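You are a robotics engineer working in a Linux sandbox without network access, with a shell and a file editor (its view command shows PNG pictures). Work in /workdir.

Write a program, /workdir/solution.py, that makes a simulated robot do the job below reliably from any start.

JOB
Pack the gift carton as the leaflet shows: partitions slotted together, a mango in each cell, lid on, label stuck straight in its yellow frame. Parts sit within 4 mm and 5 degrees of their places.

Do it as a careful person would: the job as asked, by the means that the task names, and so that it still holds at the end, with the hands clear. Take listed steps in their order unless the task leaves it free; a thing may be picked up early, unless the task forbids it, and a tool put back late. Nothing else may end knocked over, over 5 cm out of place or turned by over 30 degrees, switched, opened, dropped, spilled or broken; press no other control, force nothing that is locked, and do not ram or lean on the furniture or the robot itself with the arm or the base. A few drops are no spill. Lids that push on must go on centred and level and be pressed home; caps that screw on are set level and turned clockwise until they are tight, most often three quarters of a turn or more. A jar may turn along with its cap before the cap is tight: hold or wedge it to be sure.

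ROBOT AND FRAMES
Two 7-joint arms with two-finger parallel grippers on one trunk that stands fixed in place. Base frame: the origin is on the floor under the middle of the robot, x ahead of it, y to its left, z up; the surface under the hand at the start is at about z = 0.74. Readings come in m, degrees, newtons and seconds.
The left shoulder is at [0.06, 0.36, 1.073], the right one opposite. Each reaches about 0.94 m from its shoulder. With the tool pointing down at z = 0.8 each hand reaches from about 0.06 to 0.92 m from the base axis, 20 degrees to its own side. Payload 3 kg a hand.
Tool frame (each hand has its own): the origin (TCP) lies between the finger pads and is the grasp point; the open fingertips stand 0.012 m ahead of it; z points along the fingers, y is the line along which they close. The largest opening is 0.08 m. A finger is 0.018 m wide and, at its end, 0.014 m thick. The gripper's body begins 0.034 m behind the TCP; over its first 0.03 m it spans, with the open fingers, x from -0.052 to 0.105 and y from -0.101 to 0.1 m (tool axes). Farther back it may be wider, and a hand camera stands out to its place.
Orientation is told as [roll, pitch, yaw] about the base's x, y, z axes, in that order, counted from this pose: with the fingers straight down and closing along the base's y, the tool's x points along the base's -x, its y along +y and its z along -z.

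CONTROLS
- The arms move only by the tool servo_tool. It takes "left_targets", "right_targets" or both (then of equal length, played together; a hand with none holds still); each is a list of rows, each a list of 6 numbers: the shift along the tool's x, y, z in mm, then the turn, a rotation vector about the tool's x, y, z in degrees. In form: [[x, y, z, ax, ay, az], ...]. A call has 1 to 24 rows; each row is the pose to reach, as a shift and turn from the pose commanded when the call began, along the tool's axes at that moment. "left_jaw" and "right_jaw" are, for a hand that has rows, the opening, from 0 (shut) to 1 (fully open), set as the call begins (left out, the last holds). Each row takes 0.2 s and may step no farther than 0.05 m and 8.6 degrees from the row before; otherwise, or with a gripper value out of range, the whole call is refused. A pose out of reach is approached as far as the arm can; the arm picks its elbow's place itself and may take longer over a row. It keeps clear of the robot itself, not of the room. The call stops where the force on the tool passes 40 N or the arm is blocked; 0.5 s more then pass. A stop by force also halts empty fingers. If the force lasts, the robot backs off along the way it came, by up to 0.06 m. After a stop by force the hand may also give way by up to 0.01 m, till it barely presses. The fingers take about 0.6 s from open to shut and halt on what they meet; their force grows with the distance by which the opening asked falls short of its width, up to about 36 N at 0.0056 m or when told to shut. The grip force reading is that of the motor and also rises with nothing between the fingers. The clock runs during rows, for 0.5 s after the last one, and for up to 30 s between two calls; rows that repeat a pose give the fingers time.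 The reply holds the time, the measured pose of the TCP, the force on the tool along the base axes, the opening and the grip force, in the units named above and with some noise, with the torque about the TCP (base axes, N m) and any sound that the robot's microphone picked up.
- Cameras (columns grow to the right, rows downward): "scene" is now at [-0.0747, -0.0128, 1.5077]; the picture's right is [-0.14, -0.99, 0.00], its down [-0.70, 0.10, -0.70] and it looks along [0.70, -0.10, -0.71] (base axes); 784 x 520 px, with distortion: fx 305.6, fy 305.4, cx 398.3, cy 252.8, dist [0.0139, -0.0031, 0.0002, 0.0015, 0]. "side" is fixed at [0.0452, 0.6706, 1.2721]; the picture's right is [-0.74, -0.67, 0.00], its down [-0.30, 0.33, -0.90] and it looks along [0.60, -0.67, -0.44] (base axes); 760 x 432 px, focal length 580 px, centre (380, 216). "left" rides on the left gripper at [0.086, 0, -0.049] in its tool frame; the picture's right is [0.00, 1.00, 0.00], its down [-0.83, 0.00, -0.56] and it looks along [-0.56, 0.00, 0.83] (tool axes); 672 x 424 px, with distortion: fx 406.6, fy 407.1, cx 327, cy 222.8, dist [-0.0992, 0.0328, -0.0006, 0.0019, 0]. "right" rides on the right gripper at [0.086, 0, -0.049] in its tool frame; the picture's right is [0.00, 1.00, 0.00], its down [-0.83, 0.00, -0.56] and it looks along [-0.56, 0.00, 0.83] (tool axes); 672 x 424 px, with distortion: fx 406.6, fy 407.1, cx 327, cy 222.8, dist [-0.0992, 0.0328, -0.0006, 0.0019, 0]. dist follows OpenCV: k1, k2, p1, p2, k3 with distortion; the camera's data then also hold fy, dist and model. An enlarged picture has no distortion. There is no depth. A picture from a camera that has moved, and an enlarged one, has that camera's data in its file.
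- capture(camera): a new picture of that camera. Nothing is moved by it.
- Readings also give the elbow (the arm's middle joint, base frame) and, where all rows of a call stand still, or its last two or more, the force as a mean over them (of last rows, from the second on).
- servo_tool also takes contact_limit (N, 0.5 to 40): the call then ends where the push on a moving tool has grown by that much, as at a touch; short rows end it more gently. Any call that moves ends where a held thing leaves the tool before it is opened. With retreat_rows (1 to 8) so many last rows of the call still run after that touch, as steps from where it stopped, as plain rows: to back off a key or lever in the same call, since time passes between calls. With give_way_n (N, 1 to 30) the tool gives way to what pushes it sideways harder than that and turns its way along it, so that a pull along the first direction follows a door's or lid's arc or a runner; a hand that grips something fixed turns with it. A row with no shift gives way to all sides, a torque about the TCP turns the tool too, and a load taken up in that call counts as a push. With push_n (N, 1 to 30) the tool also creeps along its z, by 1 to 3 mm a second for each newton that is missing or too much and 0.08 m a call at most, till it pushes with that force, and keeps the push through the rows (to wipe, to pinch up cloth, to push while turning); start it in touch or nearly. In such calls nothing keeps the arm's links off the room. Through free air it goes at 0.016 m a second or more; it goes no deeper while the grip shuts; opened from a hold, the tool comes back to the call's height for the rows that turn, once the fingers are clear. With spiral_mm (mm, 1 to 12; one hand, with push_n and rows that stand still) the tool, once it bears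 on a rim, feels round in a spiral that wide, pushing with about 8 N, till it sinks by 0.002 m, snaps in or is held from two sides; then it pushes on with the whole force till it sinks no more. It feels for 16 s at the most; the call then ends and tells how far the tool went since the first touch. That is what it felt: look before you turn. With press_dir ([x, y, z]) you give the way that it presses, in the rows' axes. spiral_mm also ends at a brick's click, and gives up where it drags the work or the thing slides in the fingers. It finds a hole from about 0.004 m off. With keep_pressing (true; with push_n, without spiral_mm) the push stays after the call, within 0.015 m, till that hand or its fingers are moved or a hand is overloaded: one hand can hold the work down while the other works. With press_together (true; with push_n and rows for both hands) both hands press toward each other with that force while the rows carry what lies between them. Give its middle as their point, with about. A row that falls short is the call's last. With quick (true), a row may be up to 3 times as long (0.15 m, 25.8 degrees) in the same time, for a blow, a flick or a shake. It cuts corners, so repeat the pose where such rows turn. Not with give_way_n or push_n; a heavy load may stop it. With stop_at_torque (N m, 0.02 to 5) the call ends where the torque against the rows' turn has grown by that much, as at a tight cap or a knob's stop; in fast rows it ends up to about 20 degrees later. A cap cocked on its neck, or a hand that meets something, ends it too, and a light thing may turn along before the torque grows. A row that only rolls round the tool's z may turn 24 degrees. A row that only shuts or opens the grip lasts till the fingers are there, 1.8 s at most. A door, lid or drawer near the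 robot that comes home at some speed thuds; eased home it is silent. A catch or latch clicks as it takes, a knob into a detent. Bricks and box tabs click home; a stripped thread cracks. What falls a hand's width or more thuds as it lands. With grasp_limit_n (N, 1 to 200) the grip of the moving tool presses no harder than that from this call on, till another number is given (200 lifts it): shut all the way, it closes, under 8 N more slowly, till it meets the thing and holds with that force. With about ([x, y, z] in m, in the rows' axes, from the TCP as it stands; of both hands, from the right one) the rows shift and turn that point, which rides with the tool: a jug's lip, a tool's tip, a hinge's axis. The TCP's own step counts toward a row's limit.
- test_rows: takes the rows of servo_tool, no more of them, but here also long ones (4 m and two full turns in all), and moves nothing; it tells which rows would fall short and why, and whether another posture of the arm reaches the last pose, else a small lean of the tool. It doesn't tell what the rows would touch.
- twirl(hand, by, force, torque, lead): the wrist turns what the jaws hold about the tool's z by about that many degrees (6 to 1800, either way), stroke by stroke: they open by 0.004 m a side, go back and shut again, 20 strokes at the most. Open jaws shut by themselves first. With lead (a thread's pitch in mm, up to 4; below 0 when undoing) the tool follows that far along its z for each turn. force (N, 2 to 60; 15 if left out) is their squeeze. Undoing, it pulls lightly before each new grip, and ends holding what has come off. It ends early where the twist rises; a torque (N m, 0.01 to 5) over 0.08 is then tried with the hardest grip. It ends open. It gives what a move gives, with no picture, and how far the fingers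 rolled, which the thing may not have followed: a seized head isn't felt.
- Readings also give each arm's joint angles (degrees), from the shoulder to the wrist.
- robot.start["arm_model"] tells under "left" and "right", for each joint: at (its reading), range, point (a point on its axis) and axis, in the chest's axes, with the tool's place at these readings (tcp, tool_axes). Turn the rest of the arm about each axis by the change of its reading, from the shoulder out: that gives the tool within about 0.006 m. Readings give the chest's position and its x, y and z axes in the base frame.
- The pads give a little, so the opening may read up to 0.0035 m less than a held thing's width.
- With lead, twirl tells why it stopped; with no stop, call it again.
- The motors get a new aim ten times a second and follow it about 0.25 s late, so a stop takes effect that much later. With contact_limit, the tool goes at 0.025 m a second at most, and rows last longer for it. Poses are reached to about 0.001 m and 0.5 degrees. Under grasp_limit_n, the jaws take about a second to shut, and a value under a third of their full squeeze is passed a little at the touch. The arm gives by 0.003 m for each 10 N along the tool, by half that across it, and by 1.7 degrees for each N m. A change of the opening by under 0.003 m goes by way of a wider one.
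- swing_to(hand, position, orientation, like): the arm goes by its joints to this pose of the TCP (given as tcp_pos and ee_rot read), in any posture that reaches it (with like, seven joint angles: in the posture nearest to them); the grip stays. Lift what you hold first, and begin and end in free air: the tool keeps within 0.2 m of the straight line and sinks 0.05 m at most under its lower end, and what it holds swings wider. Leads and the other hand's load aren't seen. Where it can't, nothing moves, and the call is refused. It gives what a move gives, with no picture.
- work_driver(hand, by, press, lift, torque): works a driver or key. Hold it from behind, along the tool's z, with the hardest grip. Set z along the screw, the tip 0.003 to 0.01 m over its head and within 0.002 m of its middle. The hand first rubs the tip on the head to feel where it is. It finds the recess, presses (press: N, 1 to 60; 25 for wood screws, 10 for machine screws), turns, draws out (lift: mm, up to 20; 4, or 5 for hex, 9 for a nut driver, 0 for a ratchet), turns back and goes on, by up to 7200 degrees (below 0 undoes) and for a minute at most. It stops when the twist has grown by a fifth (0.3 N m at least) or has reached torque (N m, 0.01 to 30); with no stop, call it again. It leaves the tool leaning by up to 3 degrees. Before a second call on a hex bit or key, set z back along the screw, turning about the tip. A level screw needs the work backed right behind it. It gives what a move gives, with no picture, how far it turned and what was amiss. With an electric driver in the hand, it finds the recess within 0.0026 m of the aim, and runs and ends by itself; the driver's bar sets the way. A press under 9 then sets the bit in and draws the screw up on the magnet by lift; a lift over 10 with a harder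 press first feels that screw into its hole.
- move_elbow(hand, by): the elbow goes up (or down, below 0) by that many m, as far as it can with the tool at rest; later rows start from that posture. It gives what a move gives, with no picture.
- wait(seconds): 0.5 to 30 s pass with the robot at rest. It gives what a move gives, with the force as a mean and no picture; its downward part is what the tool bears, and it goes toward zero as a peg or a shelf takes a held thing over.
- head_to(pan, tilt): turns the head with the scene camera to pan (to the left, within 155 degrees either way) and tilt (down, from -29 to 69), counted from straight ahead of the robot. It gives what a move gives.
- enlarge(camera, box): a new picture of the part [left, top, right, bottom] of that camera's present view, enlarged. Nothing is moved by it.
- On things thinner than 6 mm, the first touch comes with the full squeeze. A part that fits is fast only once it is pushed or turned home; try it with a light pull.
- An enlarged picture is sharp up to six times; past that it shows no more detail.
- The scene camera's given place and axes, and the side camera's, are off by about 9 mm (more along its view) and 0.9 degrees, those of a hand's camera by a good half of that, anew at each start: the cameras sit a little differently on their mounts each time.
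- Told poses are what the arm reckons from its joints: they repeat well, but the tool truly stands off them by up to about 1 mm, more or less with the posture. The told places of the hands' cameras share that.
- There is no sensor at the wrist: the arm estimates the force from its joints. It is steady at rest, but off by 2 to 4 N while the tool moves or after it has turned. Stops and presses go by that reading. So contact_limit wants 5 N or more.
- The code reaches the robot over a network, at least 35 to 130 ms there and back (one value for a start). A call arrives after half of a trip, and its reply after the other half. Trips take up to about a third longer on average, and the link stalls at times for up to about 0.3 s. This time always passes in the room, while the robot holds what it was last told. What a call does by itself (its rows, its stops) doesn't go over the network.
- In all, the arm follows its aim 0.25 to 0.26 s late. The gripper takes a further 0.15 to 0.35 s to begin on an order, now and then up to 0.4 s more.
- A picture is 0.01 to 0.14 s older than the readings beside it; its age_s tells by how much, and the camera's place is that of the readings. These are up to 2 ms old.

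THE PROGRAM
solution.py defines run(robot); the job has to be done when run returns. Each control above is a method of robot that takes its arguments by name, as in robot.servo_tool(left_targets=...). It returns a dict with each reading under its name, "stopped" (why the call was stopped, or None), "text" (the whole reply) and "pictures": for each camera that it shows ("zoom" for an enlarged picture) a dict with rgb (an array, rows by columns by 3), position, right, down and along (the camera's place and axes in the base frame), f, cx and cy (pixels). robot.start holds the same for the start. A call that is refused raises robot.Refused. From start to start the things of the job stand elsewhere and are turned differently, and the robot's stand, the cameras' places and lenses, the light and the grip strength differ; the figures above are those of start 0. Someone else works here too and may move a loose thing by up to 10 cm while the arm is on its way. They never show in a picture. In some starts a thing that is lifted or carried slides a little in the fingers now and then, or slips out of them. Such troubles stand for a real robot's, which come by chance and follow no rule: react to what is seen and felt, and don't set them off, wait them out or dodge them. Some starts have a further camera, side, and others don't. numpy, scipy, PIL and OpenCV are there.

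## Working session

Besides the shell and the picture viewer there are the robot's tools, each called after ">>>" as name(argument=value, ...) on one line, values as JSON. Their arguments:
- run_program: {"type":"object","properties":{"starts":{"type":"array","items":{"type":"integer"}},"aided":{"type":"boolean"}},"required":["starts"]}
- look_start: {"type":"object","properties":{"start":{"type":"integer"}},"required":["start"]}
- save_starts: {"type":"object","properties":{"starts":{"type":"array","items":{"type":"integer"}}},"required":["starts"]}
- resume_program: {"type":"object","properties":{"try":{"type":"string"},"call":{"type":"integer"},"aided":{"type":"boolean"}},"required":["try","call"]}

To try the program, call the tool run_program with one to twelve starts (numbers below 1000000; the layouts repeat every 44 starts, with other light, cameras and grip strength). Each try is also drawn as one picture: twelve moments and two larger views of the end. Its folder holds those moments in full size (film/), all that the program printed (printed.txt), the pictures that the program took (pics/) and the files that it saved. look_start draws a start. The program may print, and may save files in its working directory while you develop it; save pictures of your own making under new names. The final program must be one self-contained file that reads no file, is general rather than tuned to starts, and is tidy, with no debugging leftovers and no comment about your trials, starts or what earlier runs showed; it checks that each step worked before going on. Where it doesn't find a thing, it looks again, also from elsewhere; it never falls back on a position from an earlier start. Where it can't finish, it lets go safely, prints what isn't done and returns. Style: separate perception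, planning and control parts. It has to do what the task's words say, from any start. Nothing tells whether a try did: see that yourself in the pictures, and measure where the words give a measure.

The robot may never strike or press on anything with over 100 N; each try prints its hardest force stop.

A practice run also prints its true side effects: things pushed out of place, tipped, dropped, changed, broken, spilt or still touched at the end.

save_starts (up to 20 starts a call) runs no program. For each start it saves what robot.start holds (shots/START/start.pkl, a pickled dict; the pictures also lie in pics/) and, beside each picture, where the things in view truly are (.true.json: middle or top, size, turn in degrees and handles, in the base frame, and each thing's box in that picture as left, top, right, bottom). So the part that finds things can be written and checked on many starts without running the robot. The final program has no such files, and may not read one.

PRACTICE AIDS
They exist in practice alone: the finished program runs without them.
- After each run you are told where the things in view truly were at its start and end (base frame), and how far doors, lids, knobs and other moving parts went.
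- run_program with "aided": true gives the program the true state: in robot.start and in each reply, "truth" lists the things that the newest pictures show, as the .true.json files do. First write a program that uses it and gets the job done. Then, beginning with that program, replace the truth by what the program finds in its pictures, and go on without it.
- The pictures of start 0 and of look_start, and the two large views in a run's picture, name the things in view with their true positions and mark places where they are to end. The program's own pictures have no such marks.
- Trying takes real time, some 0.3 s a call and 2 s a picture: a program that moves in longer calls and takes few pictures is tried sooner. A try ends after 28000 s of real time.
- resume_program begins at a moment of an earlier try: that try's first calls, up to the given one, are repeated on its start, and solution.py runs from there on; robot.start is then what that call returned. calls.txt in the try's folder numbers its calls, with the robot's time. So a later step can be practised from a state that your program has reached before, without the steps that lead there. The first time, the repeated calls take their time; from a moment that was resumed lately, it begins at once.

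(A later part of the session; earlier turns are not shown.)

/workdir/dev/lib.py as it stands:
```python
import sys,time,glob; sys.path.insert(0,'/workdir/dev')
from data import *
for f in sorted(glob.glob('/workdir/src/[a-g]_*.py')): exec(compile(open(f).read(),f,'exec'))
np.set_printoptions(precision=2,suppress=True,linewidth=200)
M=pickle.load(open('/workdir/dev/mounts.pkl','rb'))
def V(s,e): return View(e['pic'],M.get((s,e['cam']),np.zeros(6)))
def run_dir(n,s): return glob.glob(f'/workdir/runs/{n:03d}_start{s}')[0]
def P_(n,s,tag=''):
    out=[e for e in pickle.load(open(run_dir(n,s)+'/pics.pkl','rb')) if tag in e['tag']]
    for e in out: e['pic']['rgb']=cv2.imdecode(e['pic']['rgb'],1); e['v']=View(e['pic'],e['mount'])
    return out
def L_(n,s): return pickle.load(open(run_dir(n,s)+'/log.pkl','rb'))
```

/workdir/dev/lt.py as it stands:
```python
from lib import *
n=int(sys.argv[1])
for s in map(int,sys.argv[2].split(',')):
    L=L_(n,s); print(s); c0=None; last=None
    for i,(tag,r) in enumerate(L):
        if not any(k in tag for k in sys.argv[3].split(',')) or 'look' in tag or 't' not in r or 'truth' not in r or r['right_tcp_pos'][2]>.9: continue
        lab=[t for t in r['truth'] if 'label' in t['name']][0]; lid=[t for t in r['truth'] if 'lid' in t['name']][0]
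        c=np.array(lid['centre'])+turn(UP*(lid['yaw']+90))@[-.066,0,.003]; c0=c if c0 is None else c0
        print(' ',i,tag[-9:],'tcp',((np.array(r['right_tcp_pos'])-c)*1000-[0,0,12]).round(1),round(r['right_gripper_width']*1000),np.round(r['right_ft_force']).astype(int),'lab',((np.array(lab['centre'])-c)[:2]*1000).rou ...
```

>>> run_program(starts=[154,163,165,168,169,171,177,178,179,180,181,182], aided=true)

```text
start 154: the program ran to its end; ended at 558 s after 370 calls; force stops 0; side effects: none; picture: runs/065_start154/film.png
truly, at the start (base frame, m): two-slot partition middle [0.695, 0.155, 0.774], turned 0.0 degrees; one-slot partition middle [0.695, 0.19, 0.774], turned 0.0 degrees; one-slot partition middle [0.695, 0.225, 0.774], turned 0.0 degrees; gift mango middle [0.585, 0.295, 0.773], turned 2.0 degrees; gift mango middle [0.586, 0.394, 0.773], turned 175.0 degrees; gift mango middle [0.7, 0.302, 0.772], turned -4.0 degrees; gift mango middle [0.703, 0.385, 0.773], turned 1.0 degrees; gift mango middle [0.821, 0.304, 0.773], turned -178.0 degrees; gift mango middle [0.82, 0.385, 0.773], turned -4.0 degrees; carton lid middle [0.59, -0.33, 0.774], turned 135.0 degrees; class label middle [0.847, -0.31, 0.808], turned -90.0 degrees; gift carton middle [0.695, -0.01, 0.779], turned -90.0 degrees; gift carton board middle [0.695, -0.01, 0.774], turned -90.0 degrees; folded orange t-shirt middle [0.694, 0.607, 0.769], turned -89.0 degrees; folded orange t-shirt middle [0.688, 0.613, 0.75], turned -91.0 degrees
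truly, at the end (base frame, m): two-slot partition middle [0.694, -0.011, 0.778], turned 0.0 degrees; one-slot partition middle [0.735, -0.011, 0.778], turned -90.0 degrees; one-slot partition middle [0.653, -0.011, 0.778], turned -90.0 degrees; gift mango middle [0.777, -0.069, 0.777], turned -93.0 degrees; gift mango middle [0.777, 0.046, 0.777], turned -91.0 degrees; gift mango middle [0.694, 0.047, 0.776], turned -90.0 degrees; gift mango middle [0.694, -0.07, 0.777], turned -92.0 degrees; gift mango middle [0.61, 0.046, 0.777], turned -91.0 degrees; gift mango middle [0.61, -0.07, 0.777], turned -91.0 degrees; carton lid middle [0.694, -0.011, 0.81], turned -90.0 degrees; class label middle [0.626, -0.012, 0.813], turned -90.0 degrees; folded orange t-shirt middle [0.694, 0.607, 0.769], turned -89.0 degrees; folded orange t-shirt middle [0.688, 0.613, 0.75], turned -91.0 degrees
0 [-1  1  4] [0 0 1]; 4 [ 8  1 -3] [ 8  0 -1]; END [ 0  0 -3] [ 0 -1 -1] [0 0 0] [ 0 -1 -2] [-1 -1 -1] [-1 -1 -1]
pinch 1 12 [56.5 -1.3 12.5]
(-1.2, -0.7, 0.0) (-0.2, -1.3, -0.5) (-1.5, -0.7, 0.5) The label is 1.6 mm and 0.4 degrees off its place.
The carton is packed.

start 163: the program ran to its end; ended at 585 s after 393 calls; force stops 0; side effects: none; picture: runs/065_start163/film.png
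truly, at the start (base frame, m): two-slot partition middle [0.645, 0.105, 0.774], turned 0.0 degrees; one-slot partition middle [0.645, 0.14, 0.774], turned 0.0 degrees; one-slot partition middle [0.645, 0.175, 0.774], turned 0.0 degrees; gift mango middle [0.535, 0.245, 0.773], turned 2.0 degrees; gift mango middle [0.536, 0.344, 0.773], turned 175.0 degrees; gift mango middle [0.438, 0.104, 0.765], turned 133.0 degrees; gift mango middle [0.653, 0.335, 0.773], turned 1.0 degrees; gift mango middle [0.771, 0.255, 0.773], turned -178.0 degrees; gift mango middle [0.77, 0.336, 0.773], turned -4.0 degrees; carton lid middle [0.587, -0.442, 0.774], turned 23.0 degrees; class label middle [0.797, -0.36, 0.808], turned -90.0 degrees; gift carton middle [0.645, -0.06, 0.779], turned -90.0 degrees; gift carton board middle [0.645, -0.06, 0.774], turned -90.0 degrees; folded orange t-shirt middle [0.643, 0.558, 0.769], turned -89.0 degrees; folded orange t-shirt middle [0.637, 0.563, 0.75], turned -91.0 degrees
truly, at the end (base frame, m): two-slot partition middle [0.645, -0.056, 0.778], turned 0.0 degrees; one-slot partition middle [0.686, -0.057, 0.778], turned -90.0 degrees; one-slot partition middle [0.604, -0.056, 0.778], turned -90.0 degrees; gift mango middle [0.728, -0.116, 0.776], turned -93.0 degrees; gift mango middle [0.728, 0.002, 0.777], turned -92.0 degrees; gift mango middle [0.562, 0.003, 0.777], turned -88.0 degrees; gift mango middle [0.646, -0.114, 0.777], turned -91.0 degrees; gift mango middle [0.564, -0.115, 0.777], turned -92.0 degrees; gift mango middle [0.646, 0.001, 0.777], turned -91.0 degrees; carton lid middle [0.645, -0.055, 0.81], turned -90.0 degrees; class label middle [0.579, -0.056, 0.813], turned -91.0 degrees; folded orange t-shirt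 middle [0.643, 0.558, 0.769], turned -89.0 degrees; folded orange t-shirt middle [0.637, 0.563, 0.75], turned -91.0 degrees
0 [5 1 5] [6 0 2]; END [ 0 -1 -3] [ 0  1 -1] [-1  1  2] [ 1  0 -1] [ 2 -1 -1] [ 1 -1 -1]
pinch 1 0 [57.7  0.6  0.6]
(-1.5, 2.0, -0.0) (-1.6, 2.0, 0.5) (-0.7, -0.8, -0.5) (-0.7, -0.8, -0.0) The label is 0.7 mm and 0.7 degrees off its place.
The carton is packed.

start 165: the program ran to its end; ended at 763 s after 526 calls; force stops 0; side effects: none; picture: runs/065_start165/film.png
truly, at the start (base frame, m): two-slot partition middle [0.645, 0.005, 0.774], turned 0.0 degrees; one-slot partition middle [0.645, 0.04, 0.774], turned 0.0 degrees; one-slot partition middle [0.645, 0.075, 0.774], turned 0.0 degrees; gift mango middle [0.535, 0.145, 0.773], turned 2.0 degrees; gift mango middle [0.536, 0.244, 0.773], turned 175.0 degrees; gift mango middle [0.436, 0.01, 0.765], turned 113.0 degrees; gift mango middle [0.653, 0.235, 0.773], turned 1.0 degrees; gift mango middle [0.771, 0.154, 0.773], turned -178.0 degrees; gift mango middle [0.77, 0.235, 0.773], turned -4.0 degrees; carton lid middle [0.589, -0.532, 0.774], turned -96.0 degrees; class label middle [0.797, -0.46, 0.808], turned -90.0 degrees; gift carton middle [0.645, -0.16, 0.779], turned -90.0 degrees; gift carton board middle [0.645, -0.16, 0.774], turned -90.0 degrees; folded orange t-shirt middle [0.644, 0.457, 0.769], turned -89.0 degrees; folded orange t-shirt middle [0.638, 0.463, 0.75], turned -91.0 degrees; gift carton leaflet middle [0.944, -0.187, 0.873], turned -91.0 degrees
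truly, at the end (base frame, m): two-slot partition middle [0.645, -0.163, 0.778], turned 0.0 degrees; one-slot partition middle [0.686, -0.163, 0.778], turned 90.0 degrees; one-slot partition middle [0.603, -0.163, 0.778], turned -90.0 degrees; gift mango middle [0.725, -0.223, 0.777], turned -92.0 degrees; gift mango middle [0.729, -0.107, 0.777], turned -92.0 degrees; gift mango middle [0.563, -0.104, 0.776], turned -91.0 degrees; gift mango middle [0.644, -0.221, 0.777], turned -89.0 degrees; gift mango middle [0.561, -0.221, 0.777], turned -91.0 degrees; gift mango middle [0.646, -0.106, 0.777], turned -92.0 degrees; carton lid middle [0.643, -0.162, 0.81], turned -90.0 degrees; class label middle [0.578, -0.14, 0.813], turned -90.0 degrees; folded orange t-shirt middle [0.644, 0.457, 0.769], turned -89.0 degrees; folded orange t-shirt middle [0.638, 0.463, 0.75], turned -91.0 degrees
0 [6 3 7] [8 2 2]; 0 [ 2  0 -6] [ 3 -1 -8]; 1 [5 1 3] [8 0 2]; END [-3 -2 -2] [ 1 -3 -2] [ 1  1 -1] [0 0 1] [ 0  0 -1] [ 1 -1 -2]
pinch 1 0 [54.8  2.1  0.9]
(2.1, 0.4, -1.0) (1.1, 0.4, 1.0) (1.2, 0.5, 0.0) The label is 21.6 mm and 0.2 degrees off its place.
the label: it is not straight in its frame
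The label is 21.6 mm and 0.1 degrees off its place.
the label: it is not straight in its frame
The label is 21.5 mm and 0.1 degrees off its place.
the label: it is not straight in its frame
The label is 21.5 mm and 0.1 degrees off its place.
the label: it is not straight in its frame
Not done: the label

start 168: the program ran to its end; ended at 528 s after 360 calls; force stops 0; side effects: none; picture: runs/065_start168/film.png
truly, at the start (base frame, m): two-slot partition middle [0.645, 0.205, 0.774], turned 0.0 degrees; one-slot partition middle [0.645, 0.24, 0.774], turned 0.0 degrees; one-slot partition middle [0.645, 0.275, 0.774], turned 0.0 degrees; gift mango middle [0.535, 0.345, 0.773], turned 2.0 degrees; gift mango middle [0.536, 0.444, 0.773], turned 175.0 degrees; gift mango middle [0.65, 0.352, 0.772], turned -4.0 degrees; gift mango middle [0.653, 0.435, 0.773], turned 1.0 degrees; gift mango middle [0.771, 0.354, 0.773], turned -178.0 degrees; gift mango middle [0.77, 0.435, 0.773], turned -4.0 degrees; carton lid middle [0.631, -0.346, 0.774], turned -87.0 degrees; class label middle [0.797, -0.26, 0.808], turned -90.0 degrees; gift carton middle [0.645, 0.04, 0.779], turned -90.0 degrees; gift carton board middle [0.645, 0.04, 0.774], turned -90.0 degrees; folded orange t-shirt middle [0.644, 0.657, 0.769], turned -89.0 degrees; gift carton leaflet middle [0.937, 0.051, 0.873], turned -90.0 degrees; folded orange t-shirt middle [0.638, 0.663, 0.75], turned -91.0 degrees
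truly, at the end (base frame, m): two-slot partition middle [0.645, 0.041, 0.778], turned 0.0 degrees; one-slot partition middle [0.686, 0.04, 0.778], turned -90.0 degrees; one-slot partition middle [0.603, 0.041, 0.778], turned -90.0 degrees; gift mango middle [0.728, -0.019, 0.777], turned -91.0 degrees; gift mango middle [0.727, 0.098, 0.777], turned -91.0 degrees; gift mango middle [0.645, -0.018, 0.776], turned -90.0 degrees; gift mango middle [0.645, 0.097, 0.777], turned -92.0 degrees; gift mango middle [0.562, 0.099, 0.777], turned -91.0 degrees; gift mango middle [0.561, -0.017, 0.777], turned -88.0 degrees; carton lid middle [0.645, 0.039, 0.81], turned -90.0 degrees; class label middle [0.581, 0.038, 0.813], turned -93.0 degrees; folded orange t-shirt middle [0.644, 0.657, 0.769], turned -89.0 degrees; folded orange t-shirt middle [0.638, 0.663, 0.75], turned -91.0 degrees
4 [ 1 -4 -3] [ 0 -4 -2]; END [ 0 -1 -1] [-1  0 -1] [0 0 0] [ 0 -1 -2] [ 0  1 -1] [-1  1  2]
pinch 1 5 [55.3  1.3  6.4]
(1.4, 2.4, -1.0) (0.7, 0.3, 0.5) (0.1, -0.1, 1.0) The label is 1.8 mm and 3.5 degrees off its place.
The carton is packed.

start 169: the program ran to its end; ended at 503 s after 346 calls; force stops 0; side effects: none; picture: runs/065_start169/film.png
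truly, at the start (base frame, m): two-slot partition middle [0.645, 0.205, 0.774], turned 0.0 degrees; one-slot partition middle [0.645, 0.24, 0.774], turned 0.0 degrees; one-slot partition middle [0.645, 0.275, 0.774], turned 0.0 degrees; gift mango middle [0.535, 0.345, 0.773], turned 2.0 degrees; gift mango middle [0.536, 0.444, 0.773], turned 175.0 degrees; gift mango middle [0.65, 0.352, 0.772], turned -4.0 degrees; gift mango middle [0.653, 0.435, 0.773], turned 1.0 degrees; gift mango middle [0.771, 0.355, 0.773], turned -178.0 degrees; gift mango middle [0.77, 0.436, 0.773], turned -4.0 degrees; carton lid middle [0.591, -0.316, 0.774], turned -177.0 degrees; class label middle [0.797, -0.26, 0.808], turned -90.0 degrees; gift carton middle [0.645, 0.04, 0.779], turned -90.0 degrees; gift carton board middle [0.645, 0.04, 0.774], turned -90.0 degrees; gift carton leaflet middle [0.947, -0.078, 0.873], turned -90.0 degrees
truly, at the end (base frame, m): two-slot partition middle [0.645, 0.042, 0.778], turned 0.0 degrees; one-slot partition middle [0.686, 0.041, 0.778], turned -90.0 degrees; one-slot partition middle [0.603, 0.041, 0.778], turned -89.0 degrees; gift mango middle [0.728, -0.017, 0.777], turned -91.0 degrees; gift mango middle [0.727, 0.1, 0.777], turned -90.0 degrees; gift mango middle [0.645, -0.016, 0.776], turned -89.0 degrees; gift mango middle [0.645, 0.097, 0.777], turned -91.0 degrees; gift mango middle [0.561, 0.099, 0.777], turned -91.0 degrees; gift mango middle [0.562, -0.018, 0.777], turned -91.0 degrees; carton lid middle [0.645, 0.043, 0.81], turned -90.0 degrees; class label middle [0.578, 0.043, 0.813], turned -90.0 degrees; folded orange t-shirt middle [0.643, 0.658, 0.769], turned -89.0 degrees; folded orange t-shirt middle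 [0.637, 0.663, 0.75], turned -91.0 degrees
END [ 0 -1 -1] [-1  0  0] [0 0 1] [ 0 -3 -1] [-1 -2 -1] [ 0 -3 -1]
pinch 1 5 [56.1 -1.4  6.2]
(-0.7, 0.3, -0.0) (-0.9, 0.2, -0.5) The label is 1.2 mm and 0.1 degrees off its place.
The carton is packed.

start 171: the program ran to its end; ended at 587 s after 399 calls; force stops 0; side effects: none; picture: runs/065_start171/film.png
truly, at the start (base frame, m): two-slot partition middle [0.695, 0.155, 0.774], turned 0.0 degrees; one-slot partition middle [0.695, 0.19, 0.774], turned 0.0 degrees; one-slot partition middle [0.695, 0.225, 0.774], turned 0.0 degrees; gift mango middle [0.585, 0.295, 0.773], turned 2.0 degrees; gift mango middle [0.586, 0.394, 0.773], turned 175.0 degrees; gift mango middle [0.7, 0.302, 0.772], turned -4.0 degrees; gift mango middle [0.703, 0.385, 0.773], turned 1.0 degrees; gift mango middle [0.821, 0.305, 0.773], turned -178.0 degrees; gift mango middle [0.82, 0.386, 0.773], turned -4.0 degrees; carton lid middle [0.617, -0.338, 0.774], turned 144.0 degrees; class label middle [0.847, -0.31, 0.808], turned -90.0 degrees; gift carton middle [0.695, -0.01, 0.779], turned -90.0 degrees; gift carton board middle [0.695, -0.01, 0.774], turned -90.0 degrees; gift carton leaflet middle [0.993, -0.034, 0.873], turned -91.0 degrees
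truly, at the end (base frame, m): two-slot partition middle [0.694, -0.009, 0.778], turned 0.0 degrees; one-slot partition middle [0.736, -0.009, 0.778], turned -90.0 degrees; one-slot partition middle [0.653, -0.009, 0.778], turned -90.0 degrees; gift mango middle [0.777, -0.067, 0.777], turned -89.0 degrees; gift mango middle [0.776, 0.051, 0.777], turned -91.0 degrees; gift mango middle [0.693, 0.049, 0.776], turned -90.0 degrees; gift mango middle [0.693, -0.065, 0.777], turned -89.0 degrees; gift mango middle [0.61, 0.05, 0.777], turned -91.0 degrees; gift mango middle [0.611, -0.067, 0.777], turned -91.0 degrees; carton lid middle [0.694, -0.009, 0.81], turned -90.0 degrees; class label middle [0.628, -0.009, 0.813], turned -90.0 degrees; folded orange t-shirt middle [0.693, 0.608, 0.769], turned -89.0 degrees; folded orange t-shirt middle [0.687, 0.613, 0.75], turned -91.0 degrees
2 [ 1 -6 -2] [ 1 -6 -2]; 5 [ 0 -3 -1] [-1 -3 -2]; END [-1 -1  1] [-1  1 -1] [-1 -1  0] [-2  1  1] [-1  1 -1] [-1  0 -2]
pinch 1 13 [57.8  0.2 12.7]
(0.1, 1.1, -1.0) (-0.2, 3.4, -1.5) (-0.5, 3.2, -0.0) (0.6, 3.0, -2.0) (1.3, -2.4, 2.5) (0.6, -0.8, 1.5) None (2.0, -1.6, -0.5) (-0.2, 0.0, 0.0) (0.1, 0.2, -0.5) The label is 0.4 mm and 0.1 degrees off its place.
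The carton is packed.

start 177: the program ran to its end; ended at 703 s after 473 calls; force stops 0; side effects: none; picture: runs/065_start177/film.png
truly, at the start (base frame, m): two-slot partition middle [0.645, 0.105, 0.774], turned 0.0 degrees; one-slot partition middle [0.645, 0.14, 0.774], turned 0.0 degrees; one-slot partition middle [0.645, 0.175, 0.774], turned 0.0 degrees; gift mango middle [0.535, 0.245, 0.773], turned 2.0 degrees; gift mango middle [0.536, 0.344, 0.773], turned 175.0 degrees; gift mango middle [0.65, 0.252, 0.772], turned -4.0 degrees; gift mango middle [0.653, 0.335, 0.773], turned 1.0 degrees; gift mango middle [0.771, 0.255, 0.773], turned -178.0 degrees; gift mango middle [0.77, 0.336, 0.773], turned -4.0 degrees; carton lid middle [0.569, -0.405, 0.774], turned -30.0 degrees; class label middle [0.797, -0.36, 0.808], turned -90.0 degrees; folded orange t-shirt middle [0.643, 0.558, 0.769], turned -89.0 degrees; folded orange t-shirt middle [0.637, 0.563, 0.75], turned -91.0 degrees; gift carton middle [0.645, -0.06, 0.779], turned -90.0 degrees; gift carton board middle [0.645, -0.06, 0.774], turned -90.0 degrees
truly, at the end (base frame, m): two-slot partition middle [0.645, -0.051, 0.778], turned -1.0 degrees; one-slot partition middle [0.686, -0.051, 0.778], turned -91.0 degrees; one-slot partition middle [0.603, -0.05, 0.778], turned -91.0 degrees; gift mango middle [0.727, -0.11, 0.777], turned -92.0 degrees; gift mango middle [0.729, 0.005, 0.777], turned -92.0 degrees; gift mango middle [0.646, 0.005, 0.776], turned -91.0 degrees; gift mango middle [0.643, -0.108, 0.777], turned -90.0 degrees; gift mango middle [0.563, 0.007, 0.777], turned -93.0 degrees; gift mango middle [0.561, -0.109, 0.777], turned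 -91.0 degrees; carton lid middle [0.645, -0.049, 0.81], turned -91.0 degrees; class label middle [0.578, -0.056, 0.813], turned -92.0 degrees; folded orange t-shirt middle [0.643, 0.558, 0.769], turned -89.0 degrees; folded orange t-shirt middle [0.637, 0.563, 0.75], turned -91.0 degrees
0 [7 3 5] [8 3 1]; 2 [ 2 -3 -2] [ 1 -2 -1]; 0 [ 2  0 -4] [ 1  1 -6]; 0 [-3 -2 -1] [-2 -1 -2]; 5 [6 3 0] [6 2 0]; END [ 1  1 -1] [ 0  0 -1] [0 0 0] [-1  2  1] [ 0  0 -2] [0 1 0]
pinch 1 0 [55.3  0.2  0.2]
(0.5, -0.0, -0.0) (0.7, -7.8, -0.5) (1.0, -7.8, -0.5) (1.2, -1.9, 1.0) (-1.0, -1.0, 2.5) (-0.8, 1.5, 0.0) (-0.4, 1.5, -0.5) The label is 8.1 mm and 1.3 degrees off its place.
the label: it is not straight in its frame
The label is 8.0 mm and 1.3 degrees off its place.
the label: it is not straight in its frame
The label is 8.1 mm and 1.3 degrees off its place.
the label: it is not straight in its frame
The label is 8.1 mm and 1.3 degrees off its place.
the label: it is not straight in its frame
Not done: the label

start 178: the program ran to its end; ended at 516 s after 341 calls; force stops 0; side effects: none; picture: runs/065_start178/film.png
truly, at the start (base frame, m): two-slot partition middle [0.645, 0.105, 0.774], turned 0.0 degrees; one-slot partition middle [0.645, 0.14, 0.774], turned 0.0 degrees; one-slot partition middle [0.645, 0.175, 0.774], turned 0.0 degrees; gift mango middle [0.535, 0.245, 0.773], turned 2.0 degrees; gift mango middle [0.536, 0.344, 0.773], turned 175.0 degrees; gift mango middle [0.65, 0.252, 0.772], turned -4.0 degrees; gift mango middle [0.653, 0.335, 0.773], turned 1.0 degrees; gift mango middle [0.771, 0.254, 0.773], turned -178.0 degrees; gift mango middle [0.77, 0.335, 0.773], turned -4.0 degrees; carton lid middle [0.555, -0.381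, 0.774], turned -34.0 degrees; class label middle [0.797, -0.36, 0.808], turned -90.0 degrees; gift carton middle [0.645, -0.06, 0.779], turned -90.0 degrees; gift carton board middle [0.645, -0.06, 0.774], turned -90.0 degrees; folded orange t-shirt middle [0.644, 0.557, 0.769], turned -89.0 degrees; folded orange t-shirt middle [0.638, 0.563, 0.75], turned -91.0 degrees; gift carton leaflet middle [0.935, -0.06, 0.873], turned -90.0 degrees
truly, at the end (base frame, m): two-slot partition middle [0.645, -0.06, 0.778], turned 0.0 degrees; one-slot partition middle [0.686, -0.06, 0.778], turned -90.0 degrees; one-slot partition middle [0.604, -0.059, 0.778], turned -90.0 degrees; gift mango middle [0.729, -0.118, 0.777], turned -90.0 degrees; gift mango middle [0.729, -0.002, 0.777], turned -91.0 degrees; gift mango middle [0.645, -0.001, 0.776], turned -90.0 degrees; gift mango middle [0.645, -0.117, 0.777], turned -92.0 degrees; gift mango middle [0.562, -0.001, 0.777], turned -94.0 degrees; gift mango middle [0.563, -0.117, 0.777], turned -92.0 degrees; carton lid middle [0.644, -0.058, 0.81], turned -90.0 degrees; class label middle [0.579, -0.059, 0.813], turned -90.0 degrees; folded orange t-shirt middle [0.644, 0.557, 0.769], turned -89.0 degrees; folded orange t-shirt middle [0.638, 0.563, 0.75], turned -91.0 degrees
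5 [6 3 0] [7 3 1]; END [0 0 0] [ 1  0 -1] [0 1 0] [ 0  1 -2] [ 0  0 -3] [ 0  1 -2]
pinch 1 0 [55.8  0.6  1.3]
(0.9, -0.4, 0.5) (1.6, -0.3, -0.5) The label is 1.6 mm and 0.3 degrees off its place.
The carton is packed.

start 179: the program ran to its end; ended at 588 s after 391 calls; force stops 0; side effects: none; picture: runs/065_start179/film.png
truly, at the start (base frame, m): two-slot partition middle [0.645, 0.055, 0.774], turned 0.0 degrees; one-slot partition middle [0.645, 0.09, 0.774], turned 0.0 degrees; one-slot partition middle [0.645, 0.125, 0.774], turned 0.0 degrees; gift mango middle [0.535, 0.195, 0.773], turned 2.0 degrees; gift mango middle [0.536, 0.294, 0.773], turned 175.0 degrees; gift mango middle [0.434, 0.058, 0.765], turned 133.0 degrees; gift mango middle [0.653, 0.285, 0.773], turned 1.0 degrees; gift mango middle [0.771, 0.205, 0.773], turned -178.0 degrees; gift mango middle [0.77, 0.286, 0.773], turned -4.0 degrees; carton lid middle [0.507, -0.421, 0.774], turned 140.0 degrees; class label middle [0.797, -0.41, 0.808], turned -90.0 degrees; gift carton middle [0.645, -0.11, 0.779], turned -90.0 degrees; gift carton board middle [0.645, -0.11, 0.774], turned -90.0 degrees; folded orange t-shirt middle [0.643, 0.508, 0.769], turned -89.0 degrees; folded orange t-shirt middle [0.637, 0.513, 0.75], turned -91.0 degrees; gift carton leaflet middle [0.941, -0.111, 0.873], turned -91.0 degrees
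truly, at the end (base frame, m): two-slot partition middle [0.645, -0.11, 0.778], turned 0.0 degrees; one-slot partition middle [0.687, -0.11, 0.778], turned -90.0 degrees; one-slot partition middle [0.604, -0.109, 0.778], turned -90.0 degrees; gift mango middle [0.728, -0.168, 0.777], turned -90.0 degrees; gift mango middle [0.646, -0.167, 0.777], turned -88.0 degrees; gift mango middle [0.563, -0.048, 0.777], turned -90.0 degrees; gift mango middle [0.729, -0.052, 0.777], turned -92.0 degrees; gift mango middle [0.562, -0.168, 0.777], turned -91.0 degrees; gift mango middle [0.645, -0.053, 0.777], turned -92.0 degrees; carton lid middle [0.645, -0.111, 0.81], turned -90.0 degrees; class label middle [0.579, -0.111, 0.813], turned -90.0 degrees; folded orange t-shirt middle [0.643, 0.508, 0.769], turned -89.0 degrees; folded orange t-shirt middle [0.637, 0.513, 0.75], turned -91.0 degrees
5 [-6 -1  1] [-6  0 -1]; END [0 0 0] [1 1 2] [1 4 0] [ 1  0 -2] [ 0  0 -1] [ 0 -1 -2]
pinch 1 0 [53.9  0.2 -0.4]
(-0.8, 0.0, 0.5) (-0.8, 0.3, -0.0) The label is 0.3 mm and 0.1 degrees off its place.
The carton is packed.

start 180: the program ran to its end; ended at 520 s after 353 calls; force stops 0; side effects: none; picture: runs/065_start180/film.png
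truly, at the start (base frame, m): two-slot partition middle [0.645, 0.105, 0.774], turned 0.0 degrees; one-slot partition middle [0.645, 0.14, 0.774], turned 0.0 degrees; one-slot partition middle [0.645, 0.175, 0.774], turned 0.0 degrees; gift mango middle [0.535, 0.245, 0.773], turned 2.0 degrees; gift mango middle [0.536, 0.344, 0.773], turned 175.0 degrees; gift mango middle [0.65, 0.252, 0.772], turned -4.0 degrees; gift mango middle [0.653, 0.335, 0.773], turned 1.0 degrees; gift mango middle [0.771, 0.254, 0.773], turned -178.0 degrees; gift mango middle [0.77, 0.335, 0.773], turned -4.0 degrees; carton lid middle [0.622, -0.453, 0.774], turned 136.0 degrees; class label middle [0.797, -0.36, 0.808], turned -90.0 degrees; gift carton middle [0.645, -0.06, 0.779], turned -90.0 degrees; gift carton board middle [0.645, -0.06, 0.774], turned -90.0 degrees; folded orange t-shirt middle [0.644, 0.557, 0.769], turned -89.0 degrees; folded orange t-shirt middle [0.638, 0.563, 0.75], turned -91.0 degrees; gift carton leaflet middle [0.947, -0.057, 0.873], turned -90.0 degrees
truly, at the end (base frame, m): two-slot partition middle [0.645, -0.056, 0.778], turned 0.0 degrees; one-slot partition middle [0.686, -0.056, 0.778], turned -91.0 degrees; one-slot partition middle [0.604, -0.056, 0.778], turned -90.0 degrees; gift mango middle [0.729, -0.116, 0.777], turned -95.0 degrees; gift mango middle [0.729, 0.001, 0.777], turned -91.0 degrees; gift mango middle [0.647, 0.003, 0.776], turned -93.0 degrees; gift mango middle [0.646, -0.115, 0.777], turned -91.0 degrees; gift mango middle [0.563, 0.002, 0.777], turned -91.0 degrees; gift mango middle [0.562, -0.114, 0.777], turned -92.0 degrees; carton lid middle [0.645, -0.055, 0.81], turned -90.0 degrees; class label middle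 [0.579, -0.055, 0.813], turned -90.0 degrees; folded orange t-shirt middle [0.644, 0.557, 0.769], turned -89.0 degrees; folded orange t-shirt middle [0.638, 0.563, 0.75], turned -91.0 degrees
0 [6 1 5] [7 1 1]; 3 [0 3 1] [1 2 0]; END [ 1 -2 -5] [ 0  0 -1] [ 1  1 -2] [ 1  0 -1] [ 1  0 -1] [ 1  1 -1]
pinch 1 0 [53.4  1.7 -0.4]
(-1.2, 0.6, 1.5) (0.7, -0.7, -1.5) (0.2, -7.9, -1.0) (0.5, -5.2, -1.5) (-0.3, -0.9, 1.0) (-0.0, -0.7, 0.5) The label is 0.7 mm and 0.6 degrees off its place.
The carton is packed.

start 181: the program ran to its end; ended at 701 s after 463 calls; force stops 0; side effects: none; picture: runs/065_start181/film.png
truly, at the start (base frame, m): two-slot partition middle [0.695, 0.055, 0.774], turned 0.0 degrees; one-slot partition middle [0.695, 0.09, 0.774], turned 0.0 degrees; one-slot partition middle [0.695, 0.125, 0.774], turned 0.0 degrees; gift mango middle [0.585, 0.195, 0.773], turned 2.0 degrees; gift mango middle [0.586, 0.294, 0.773], turned 175.0 degrees; gift mango middle [0.7, 0.202, 0.772], turned -4.0 degrees; gift mango middle [0.703, 0.285, 0.773], turned 1.0 degrees; gift mango middle [0.821, 0.204, 0.773], turned -178.0 degrees; gift mango middle [0.82, 0.285, 0.773], turned -4.0 degrees; carton lid middle [0.557, -0.424, 0.774], turned -99.0 degrees; class label middle [0.847, -0.41, 0.808], turned -90.0 degrees; gift carton middle [0.695, -0.11, 0.779], turned -90.0 degrees; gift carton board middle [0.695, -0.11, 0.774], turned -90.0 degrees; folded orange t-shirt middle [0.694, 0.507, 0.769], turned -89.0 degrees; folded orange t-shirt middle [0.688, 0.513, 0.75], turned -91.0 degrees; gift carton leaflet middle [0.992, -0.107, 0.873], turned -91.0 degrees
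truly, at the end (base frame, m): two-slot partition middle [0.694, -0.111, 0.778], turned 0.0 degrees; one-slot partition middle [0.736, -0.112, 0.778], turned 90.0 degrees; one-slot partition middle [0.653, -0.111, 0.778], turned -90.0 degrees; gift mango middle [0.778, -0.171, 0.777], turned -89.0 degrees; gift mango middle [0.778, -0.055, 0.777], turned -89.0 degrees; gift mango middle [0.694, -0.169, 0.776], turned -89.0 degrees; gift mango middle [0.694, -0.055, 0.777], turned -91.0 degrees; gift mango middle [0.611, -0.055, 0.777], turned -92.0 degrees; gift mango middle [0.612, -0.17, 0.777], turned -92.0 degrees; carton lid middle [0.696, -0.111, 0.81], turned -90.0 degrees; class label middle [0.63, -0.109, 0.813], turned -90.0 degrees; folded orange t-shirt middle [0.694, 0.507, 0.769], turned -89.0 degrees; folded orange t-shirt middle [0.688, 0.513, 0.75], turned -91.0 degrees
3 [8 2 0] [10  0 -1]; 5 [6 2 0] [7 1 0]; 3 [ 2 -2 -1] [ 3 -3 -1]; 3 [-4  2 -1] [-3  1 -1]; END [ 0 -1  1] [ 1 -1  1] [0 1 1] [ 0 -1 -1] [ 0 -1 -2] [ 0  0 -2]
pinch 1 6 [54.4  1.2  6.5]
(0.4, 0.3, 0.5) (0.3, -4.1, -0.5) (0.5, -2.7, -0.0) (-0.1, 1.1, 0.5) (-0.5, 1.3, 0.0) The label is 1.4 mm and 0.3 degrees off its place.
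The carton is packed.

start 182: the program ran to its end; ended at 533 s after 347 calls; force stops 0; side effects: none; picture: runs/065_start182/film.png
truly, at the start (base frame, m): two-slot partition middle [0.645, 0.105, 0.774], turned 0.0 degrees; one-slot partition middle [0.645, 0.14, 0.774], turned 0.0 degrees; one-slot partition middle [0.645, 0.175, 0.774], turned 0.0 degrees; gift mango middle [0.535, 0.245, 0.773], turned 2.0 degrees; gift mango middle [0.536, 0.344, 0.773], turned 175.0 degrees; gift mango middle [0.65, 0.252, 0.772], turned -4.0 degrees; gift mango middle [0.653, 0.335, 0.773], turned 1.0 degrees; gift mango middle [0.771, 0.254, 0.773], turned -178.0 degrees; gift mango middle [0.77, 0.335, 0.773], turned -4.0 degrees; carton lid middle [0.515, -0.408, 0.774], turned 43.0 degrees; class label middle [0.797, -0.36, 0.808], turned -90.0 degrees; gift carton middle [0.645, -0.06, 0.779], turned -90.0 degrees; gift carton board middle [0.645, -0.06, 0.774], turned -90.0 degrees; folded orange t-shirt middle [0.644, 0.557, 0.769], turned -89.0 degrees; folded orange t-shirt middle [0.638, 0.563, 0.75], turned -91.0 degrees; gift carton leaflet middle [0.944, -0.053, 0.873], turned -89.0 degrees
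truly, at the end (base frame, m): two-slot partition middle [0.644, -0.058, 0.778], turned 0.0 degrees; one-slot partition middle [0.686, -0.058, 0.778], turned -90.0 degrees; one-slot partition middle [0.603, -0.059, 0.778], turned -90.0 degrees; gift mango middle [0.728, -0.117, 0.777], turned -90.0 degrees; gift mango middle [0.729, -0.001, 0.777], turned -91.0 degrees; gift mango middle [0.643, 0.001, 0.776], turned -90.0 degrees; gift mango middle [0.644, -0.118, 0.777], turned -91.0 degrees; gift mango middle [0.561, -0.001, 0.777], turned -90.0 degrees; gift mango middle [0.561, -0.117, 0.777], turned -91.0 degrees; carton lid middle [0.646, -0.058, 0.81], turned -90.0 degrees; class label middle [0.579, -0.058, 0.813], turned -90.0 degrees; folded orange t-shirt middle [0.644, 0.557, 0.769], turned -89.0 degrees; folded orange t-shirt middle [0.638, 0.563, 0.75], turned -91.0 degrees
END [1 0 0] [ 1  0 -1] [-1  2  0] [ 0 -1 -1] [-1  0  0] [ 0  0 -1]
pinch 1 0 [56.2  2.2  0.5]
(-0.4, 0.4, -1.0) (-0.4, 0.4, -1.0) The label is 0.8 mm and 0.5 degrees off its place.
The carton is packed.
```

```bash
cd /workdir/dev; python lt.py 65 165,177,168 lay_label | cut -c1-125
```

```text
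165
  383 settle/go tcp [ 2.4 -8.1 57.3] 0 [3 1 1] lab [  0 -21] 8 72 t 67 0 lid [0 0 0] 0
  384 settle/go tcp [ 3.4 -8.5 58.3] 0 [3 1 1] lab [  1 -21] 9 73 t 67 -1 lid [0 0 0] 0
  385 lay_label tcp [ 4.1 12.9 12.3] 0 [ 4  0 -1] lab [  1 -10] 0 27 t 8 0 lid [-1 -1  0] 0
  387 eer_label tcp [ 3.6 12.1 12.1] 0 [ 4  0 -1] lab [  1 -11] 0 27 t 8 0 lid [-2 -1  0] 0
  389 fold/feel tcp [ 3.8 12.4  8.8] 0 [ 1 -2  2] lab [  2 -11] 0 24 t 0 0 lid [-2 -1  0] 0
  390 el/loosen tcp [ 3.2 11.2  9. ] 5 [ 1 -1  0] lab [  1 -10] 0 24 t 0 0 lid [-2 -1  0] 0
  392 p_through tcp [3.3 8.8 8.7] 11 [ 0  0 -1] lab [  1 -10] 0 24 t 0 0 lid [-2 -1  0] 0
  393 p_through tcp [2.7 4.2 8.9] 17 [ 0  1 -1] lab [  1 -11] 0 24 t 0 0 lid [-1  0  0] 0
  394 p_through tcp [3.2 1.8 8.7] 22 [ 0  0 -1] lab [  1 -11] 0 24 t 0 0 lid [-2  0  0] 0
  395 lay_label tcp [ 2.9 -2.6  7.1] 22 [-1  0  3] lab [  1 -14] 0 39 t 44 0 lid [-2 -1  0] 0
  396 _label/go tcp [3.5 2.6 7.9] 22 [-2  0  1] lab [ 2 -8] 0 35 t 35 0 lid [-2  0  0] 0
  397 p_through tcp [ 2.6 10.9 12.2] 22 [-2 -1  1] lab [1 1] 0 39 t 37 0 lid [-2  0  0] 0
  398 p_through tcp [ 3.8 16.7 10.8] 22 [-2  0  1] lab [2 7] 0 37 t 36 0 lid [-2  0  0] 0
  399 p_through tcp [ 3.4 22.5 10. ] 22 [-1  1  0] lab [ 1 13] 0 37 t 36 0 lid [-2  0  0] 0
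  400 p_through tcp [ 3.  25.1  4.8] 28 [-1 -1  1] lab [ 1 16] 0 29 t 30 0 lid [-2  0  0] 0
  401 p_through tcp [ 3.1 28.   2.4] 34 [-1  0  1] lab [ 1 18] 0 24 t 24 0 lid [-2  0  0] 0
  402 _label/go tcp [ 3.2 28.  31.9] 34 [-1  1  1] lab [ 1 21] 0 1 t 0 0 lid [-2  0  0] 0
177
  322 settle/go tcp [ 1.6 -8.4 58.2] 0 [1 0 1] lab [  0 -22] 8 73 t 67 -1 lid [0 0 0] 0
  323 settle/go tcp [ 1.5 -8.5 59.4] 0 [1 0 0] lab [  1 -22] 9 74 t 67 0 lid [0 0 0] 0
  324 lay_label tcp [ 1.7 12.2 12. ] 0 [0 1 0] lab [  1 -11] 0 27 t 6 0 lid [ 0 -1  0] 0
  326 fold/feel tcp [ 1.6 12.3  9.5] 0 [1 0 1] lab [  1 -11] 0 24 t 0 0 lid [ 0 -1  0] 0
  327 el/loosen tcp [1.5 9.3 9.3] 5 [1 0 1] lab [  1 -15] 0 24 t 3 0 lid [0 2 0] 0
  329 abel/shut tcp [1.7 4.1 9.2] 0 [ 1 -2  0] lab [  1 -19] 0 24 t 0 1 lid [0 6 0] 0
  331 eer_label tcp [ 0.2 10.5 11. ] 0 [ 1 -1 -1] lab [  0 -13] 1 27 t 6 2 lid [0 7 2] 1
  333 eer_label tcp [ 0.3 11.7 10.9] 0 [ 1 -4  0] lab [ -1 -12] 0 27 t 5 2 lid [0 6 1] 0
  335 eer_label tcp [ 1.7 13.4 13. ] 0 [ 0 -2  0] lab [ 0 -9] 0 28 t 9 -1 lid [0 6 0] 0
  337 fold/feel tcp [ 1.6 13.6  9.2] 0 [0 0 1] lab [ -1 -10] 0 24 t 0 -1 lid [0 6 0] 0
  338 el/loosen tcp [ 1.5 13.7  9. ] 5 [0 0 0] lab [-1 -8] 0 24 t 0 -1 lid [0 6 0] 0
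  340 p_through tcp [ 1.2 10.6  8.9] 11 [ 0  1 -1] lab [-1 -8] 0 24 t 0 -1 lid [0 6 0] 0
  341 p_through tcp [0.6 8.7 8.9] 17 [-1  2 -1] lab [-1 -8] 0 24 t 0 -1 lid [0 5 0] 0
  342 p_through tcp [0.8 5.  8.8] 22 [-2  2 -1] lab [-1 -7] 0 24 t 0 -1 lid [1 6 0] 0
  343 lay_label tcp [ 1.2 -1.4  8.9] 22 [2 0 2] lab [ -1 -17] 0 25 t 4 -1 lid [1 5 0] 0
  344 _label/go tcp [1.6 6.2 7.9] 22 [ 1 -1  1] lab [ -1 -13] 0 20 t 0 -1 lid [0 5 0] 0
  345 p_through tcp [ 1.1 12.2 13.2] 22 [ 1 -1  0] lab [ -1 -10] 0 17 t 8 -1 lid [0 7 0] 0
  346 p_through tcp [ 0.9 17.6 11. ] 22 [ 1 -2  0] lab [-1 -8] 0 1 t 0 -1 lid [0 7 0] 0
  347 p_through tcp [ 1.7 23.  10.2] 22 [ 2 -2  0] lab [-1 -8] 0 1 t 0 -1 lid [0 7 0] 0
  348 p_through tcp [ 2.2 26.2  5.6] 28 [ 1 -1  1] lab [-1 -8] 0 1 t 0 -1 lid [0 7 0] 0
  349 p_through tcp [ 1.7 28.7  2.1] 34 [ 0 -2  1] lab [-1 -8] 0 1 t 0 -1 lid [0 7 0] 0
  350 _label/go tcp [ 1.4 28.7 32.4] 34 [ 1  0 -1] lab [-1 -8] 0 1 t 0 -1 lid [0 7 0] 0
168
  310 settle/go tcp [ 0.3 -7.4 57.9] 0 [3 2 0] lab [  0 -21] 8 72 t 67 0 lid [0 0 0] 0
  311 settle/go tcp [ 1.2 -7.3 58. ] 0 [ 2  2 -1] lab [  1 -20] 8 72 t 67 0 lid [0 0 0] 0
  312 lay_label tcp [ 1.3 14.7 13.3] 0 [3 2 1] lab [ 1 -9] 0 28 t 9 0 lid [ 0 -2  0] 0
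  314 eer_label tcp [ 0.4 12.  12.4] 0 [2 2 0] lab [  0 -12] 0 27 t 7 1 lid [ 0 -2  0] 0
  316 fold/feel tcp [ 1.  11.7  9.8] 0 [1 0 0] lab [  1 -12] 0 24 t 0 1 lid [-1 -2  0] 0
  317 el/loosen tcp [ 0.9 11.7  9.9] 5 [1 0 0] lab [  1 -11] 0 24 t 0 1 lid [-1 -2  0] 0
  319 p_through tcp [1.2 8.7 8.8] 11 [1 0 0] lab [  1 -11] 0 24 t 0 1 lid [-1 -2  0] 0
  320 p_through tcp [ 1.1  5.4 10.3] 17 [ 0  0 -1] lab [ 1 -9] 0 36 t 41 1 lid [-1 -2  0] 0
  321 p_through tcp [ 0.9  3.5 10.2] 22 [ 0  0 -1] lab [ 1 -9] 0 36 t 41 1 lid [-1 -2  0] 0
  322 lay_label tcp [ 0.6 -1.9  8.5] 22 [-1 -2  2] lab [  1 -13] 0 40 t 46 -3 lid [-1 -2  0] 0
  323 _label/go tcp [0.9 4.2 8.9] 22 [ 0 -2  0] lab [ 1 -8] 0 35 t 37 -3 lid [-1 -2  0] 0
  324 p_through tcp [ 0.1 11.  12.6] 22 [ 0 -1  0] lab [ 1 -7] 0 32 t 33 -3 lid [-1 -2  0] 0
  325 p_through tcp [ 1.6 18.2 11.9] 22 [ 0 -1  2] lab [ 2 -4] 0 25 t 22 -3 lid [-1 -2  0] 0
  326 p_through tcp [ 0.2 23.  10.7] 22 [-1 -1  2] lab [ 2 -2] 0 11 t 5 -3 lid [-1 -2  0] 0
  327 p_through tcp [ 0.6 25.7  5.6] 28 [-1  0  1] lab [ 2 -1] 0 3 t 2 -3 lid [-1 -2  0] 0
  328 p_through tcp [ 0.7 28.3  3. ] 34 [0 0 1] lab [ 2 -1] 0 1 t 0 -3 lid [-1 -2  0] 0
  329 _label/go tcp [ 0.8 28.5 32.8] 34 [0 0 1] lab [ 2 -1] 0 1 t 0 -3 lid [-1 -2  0] 0
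```

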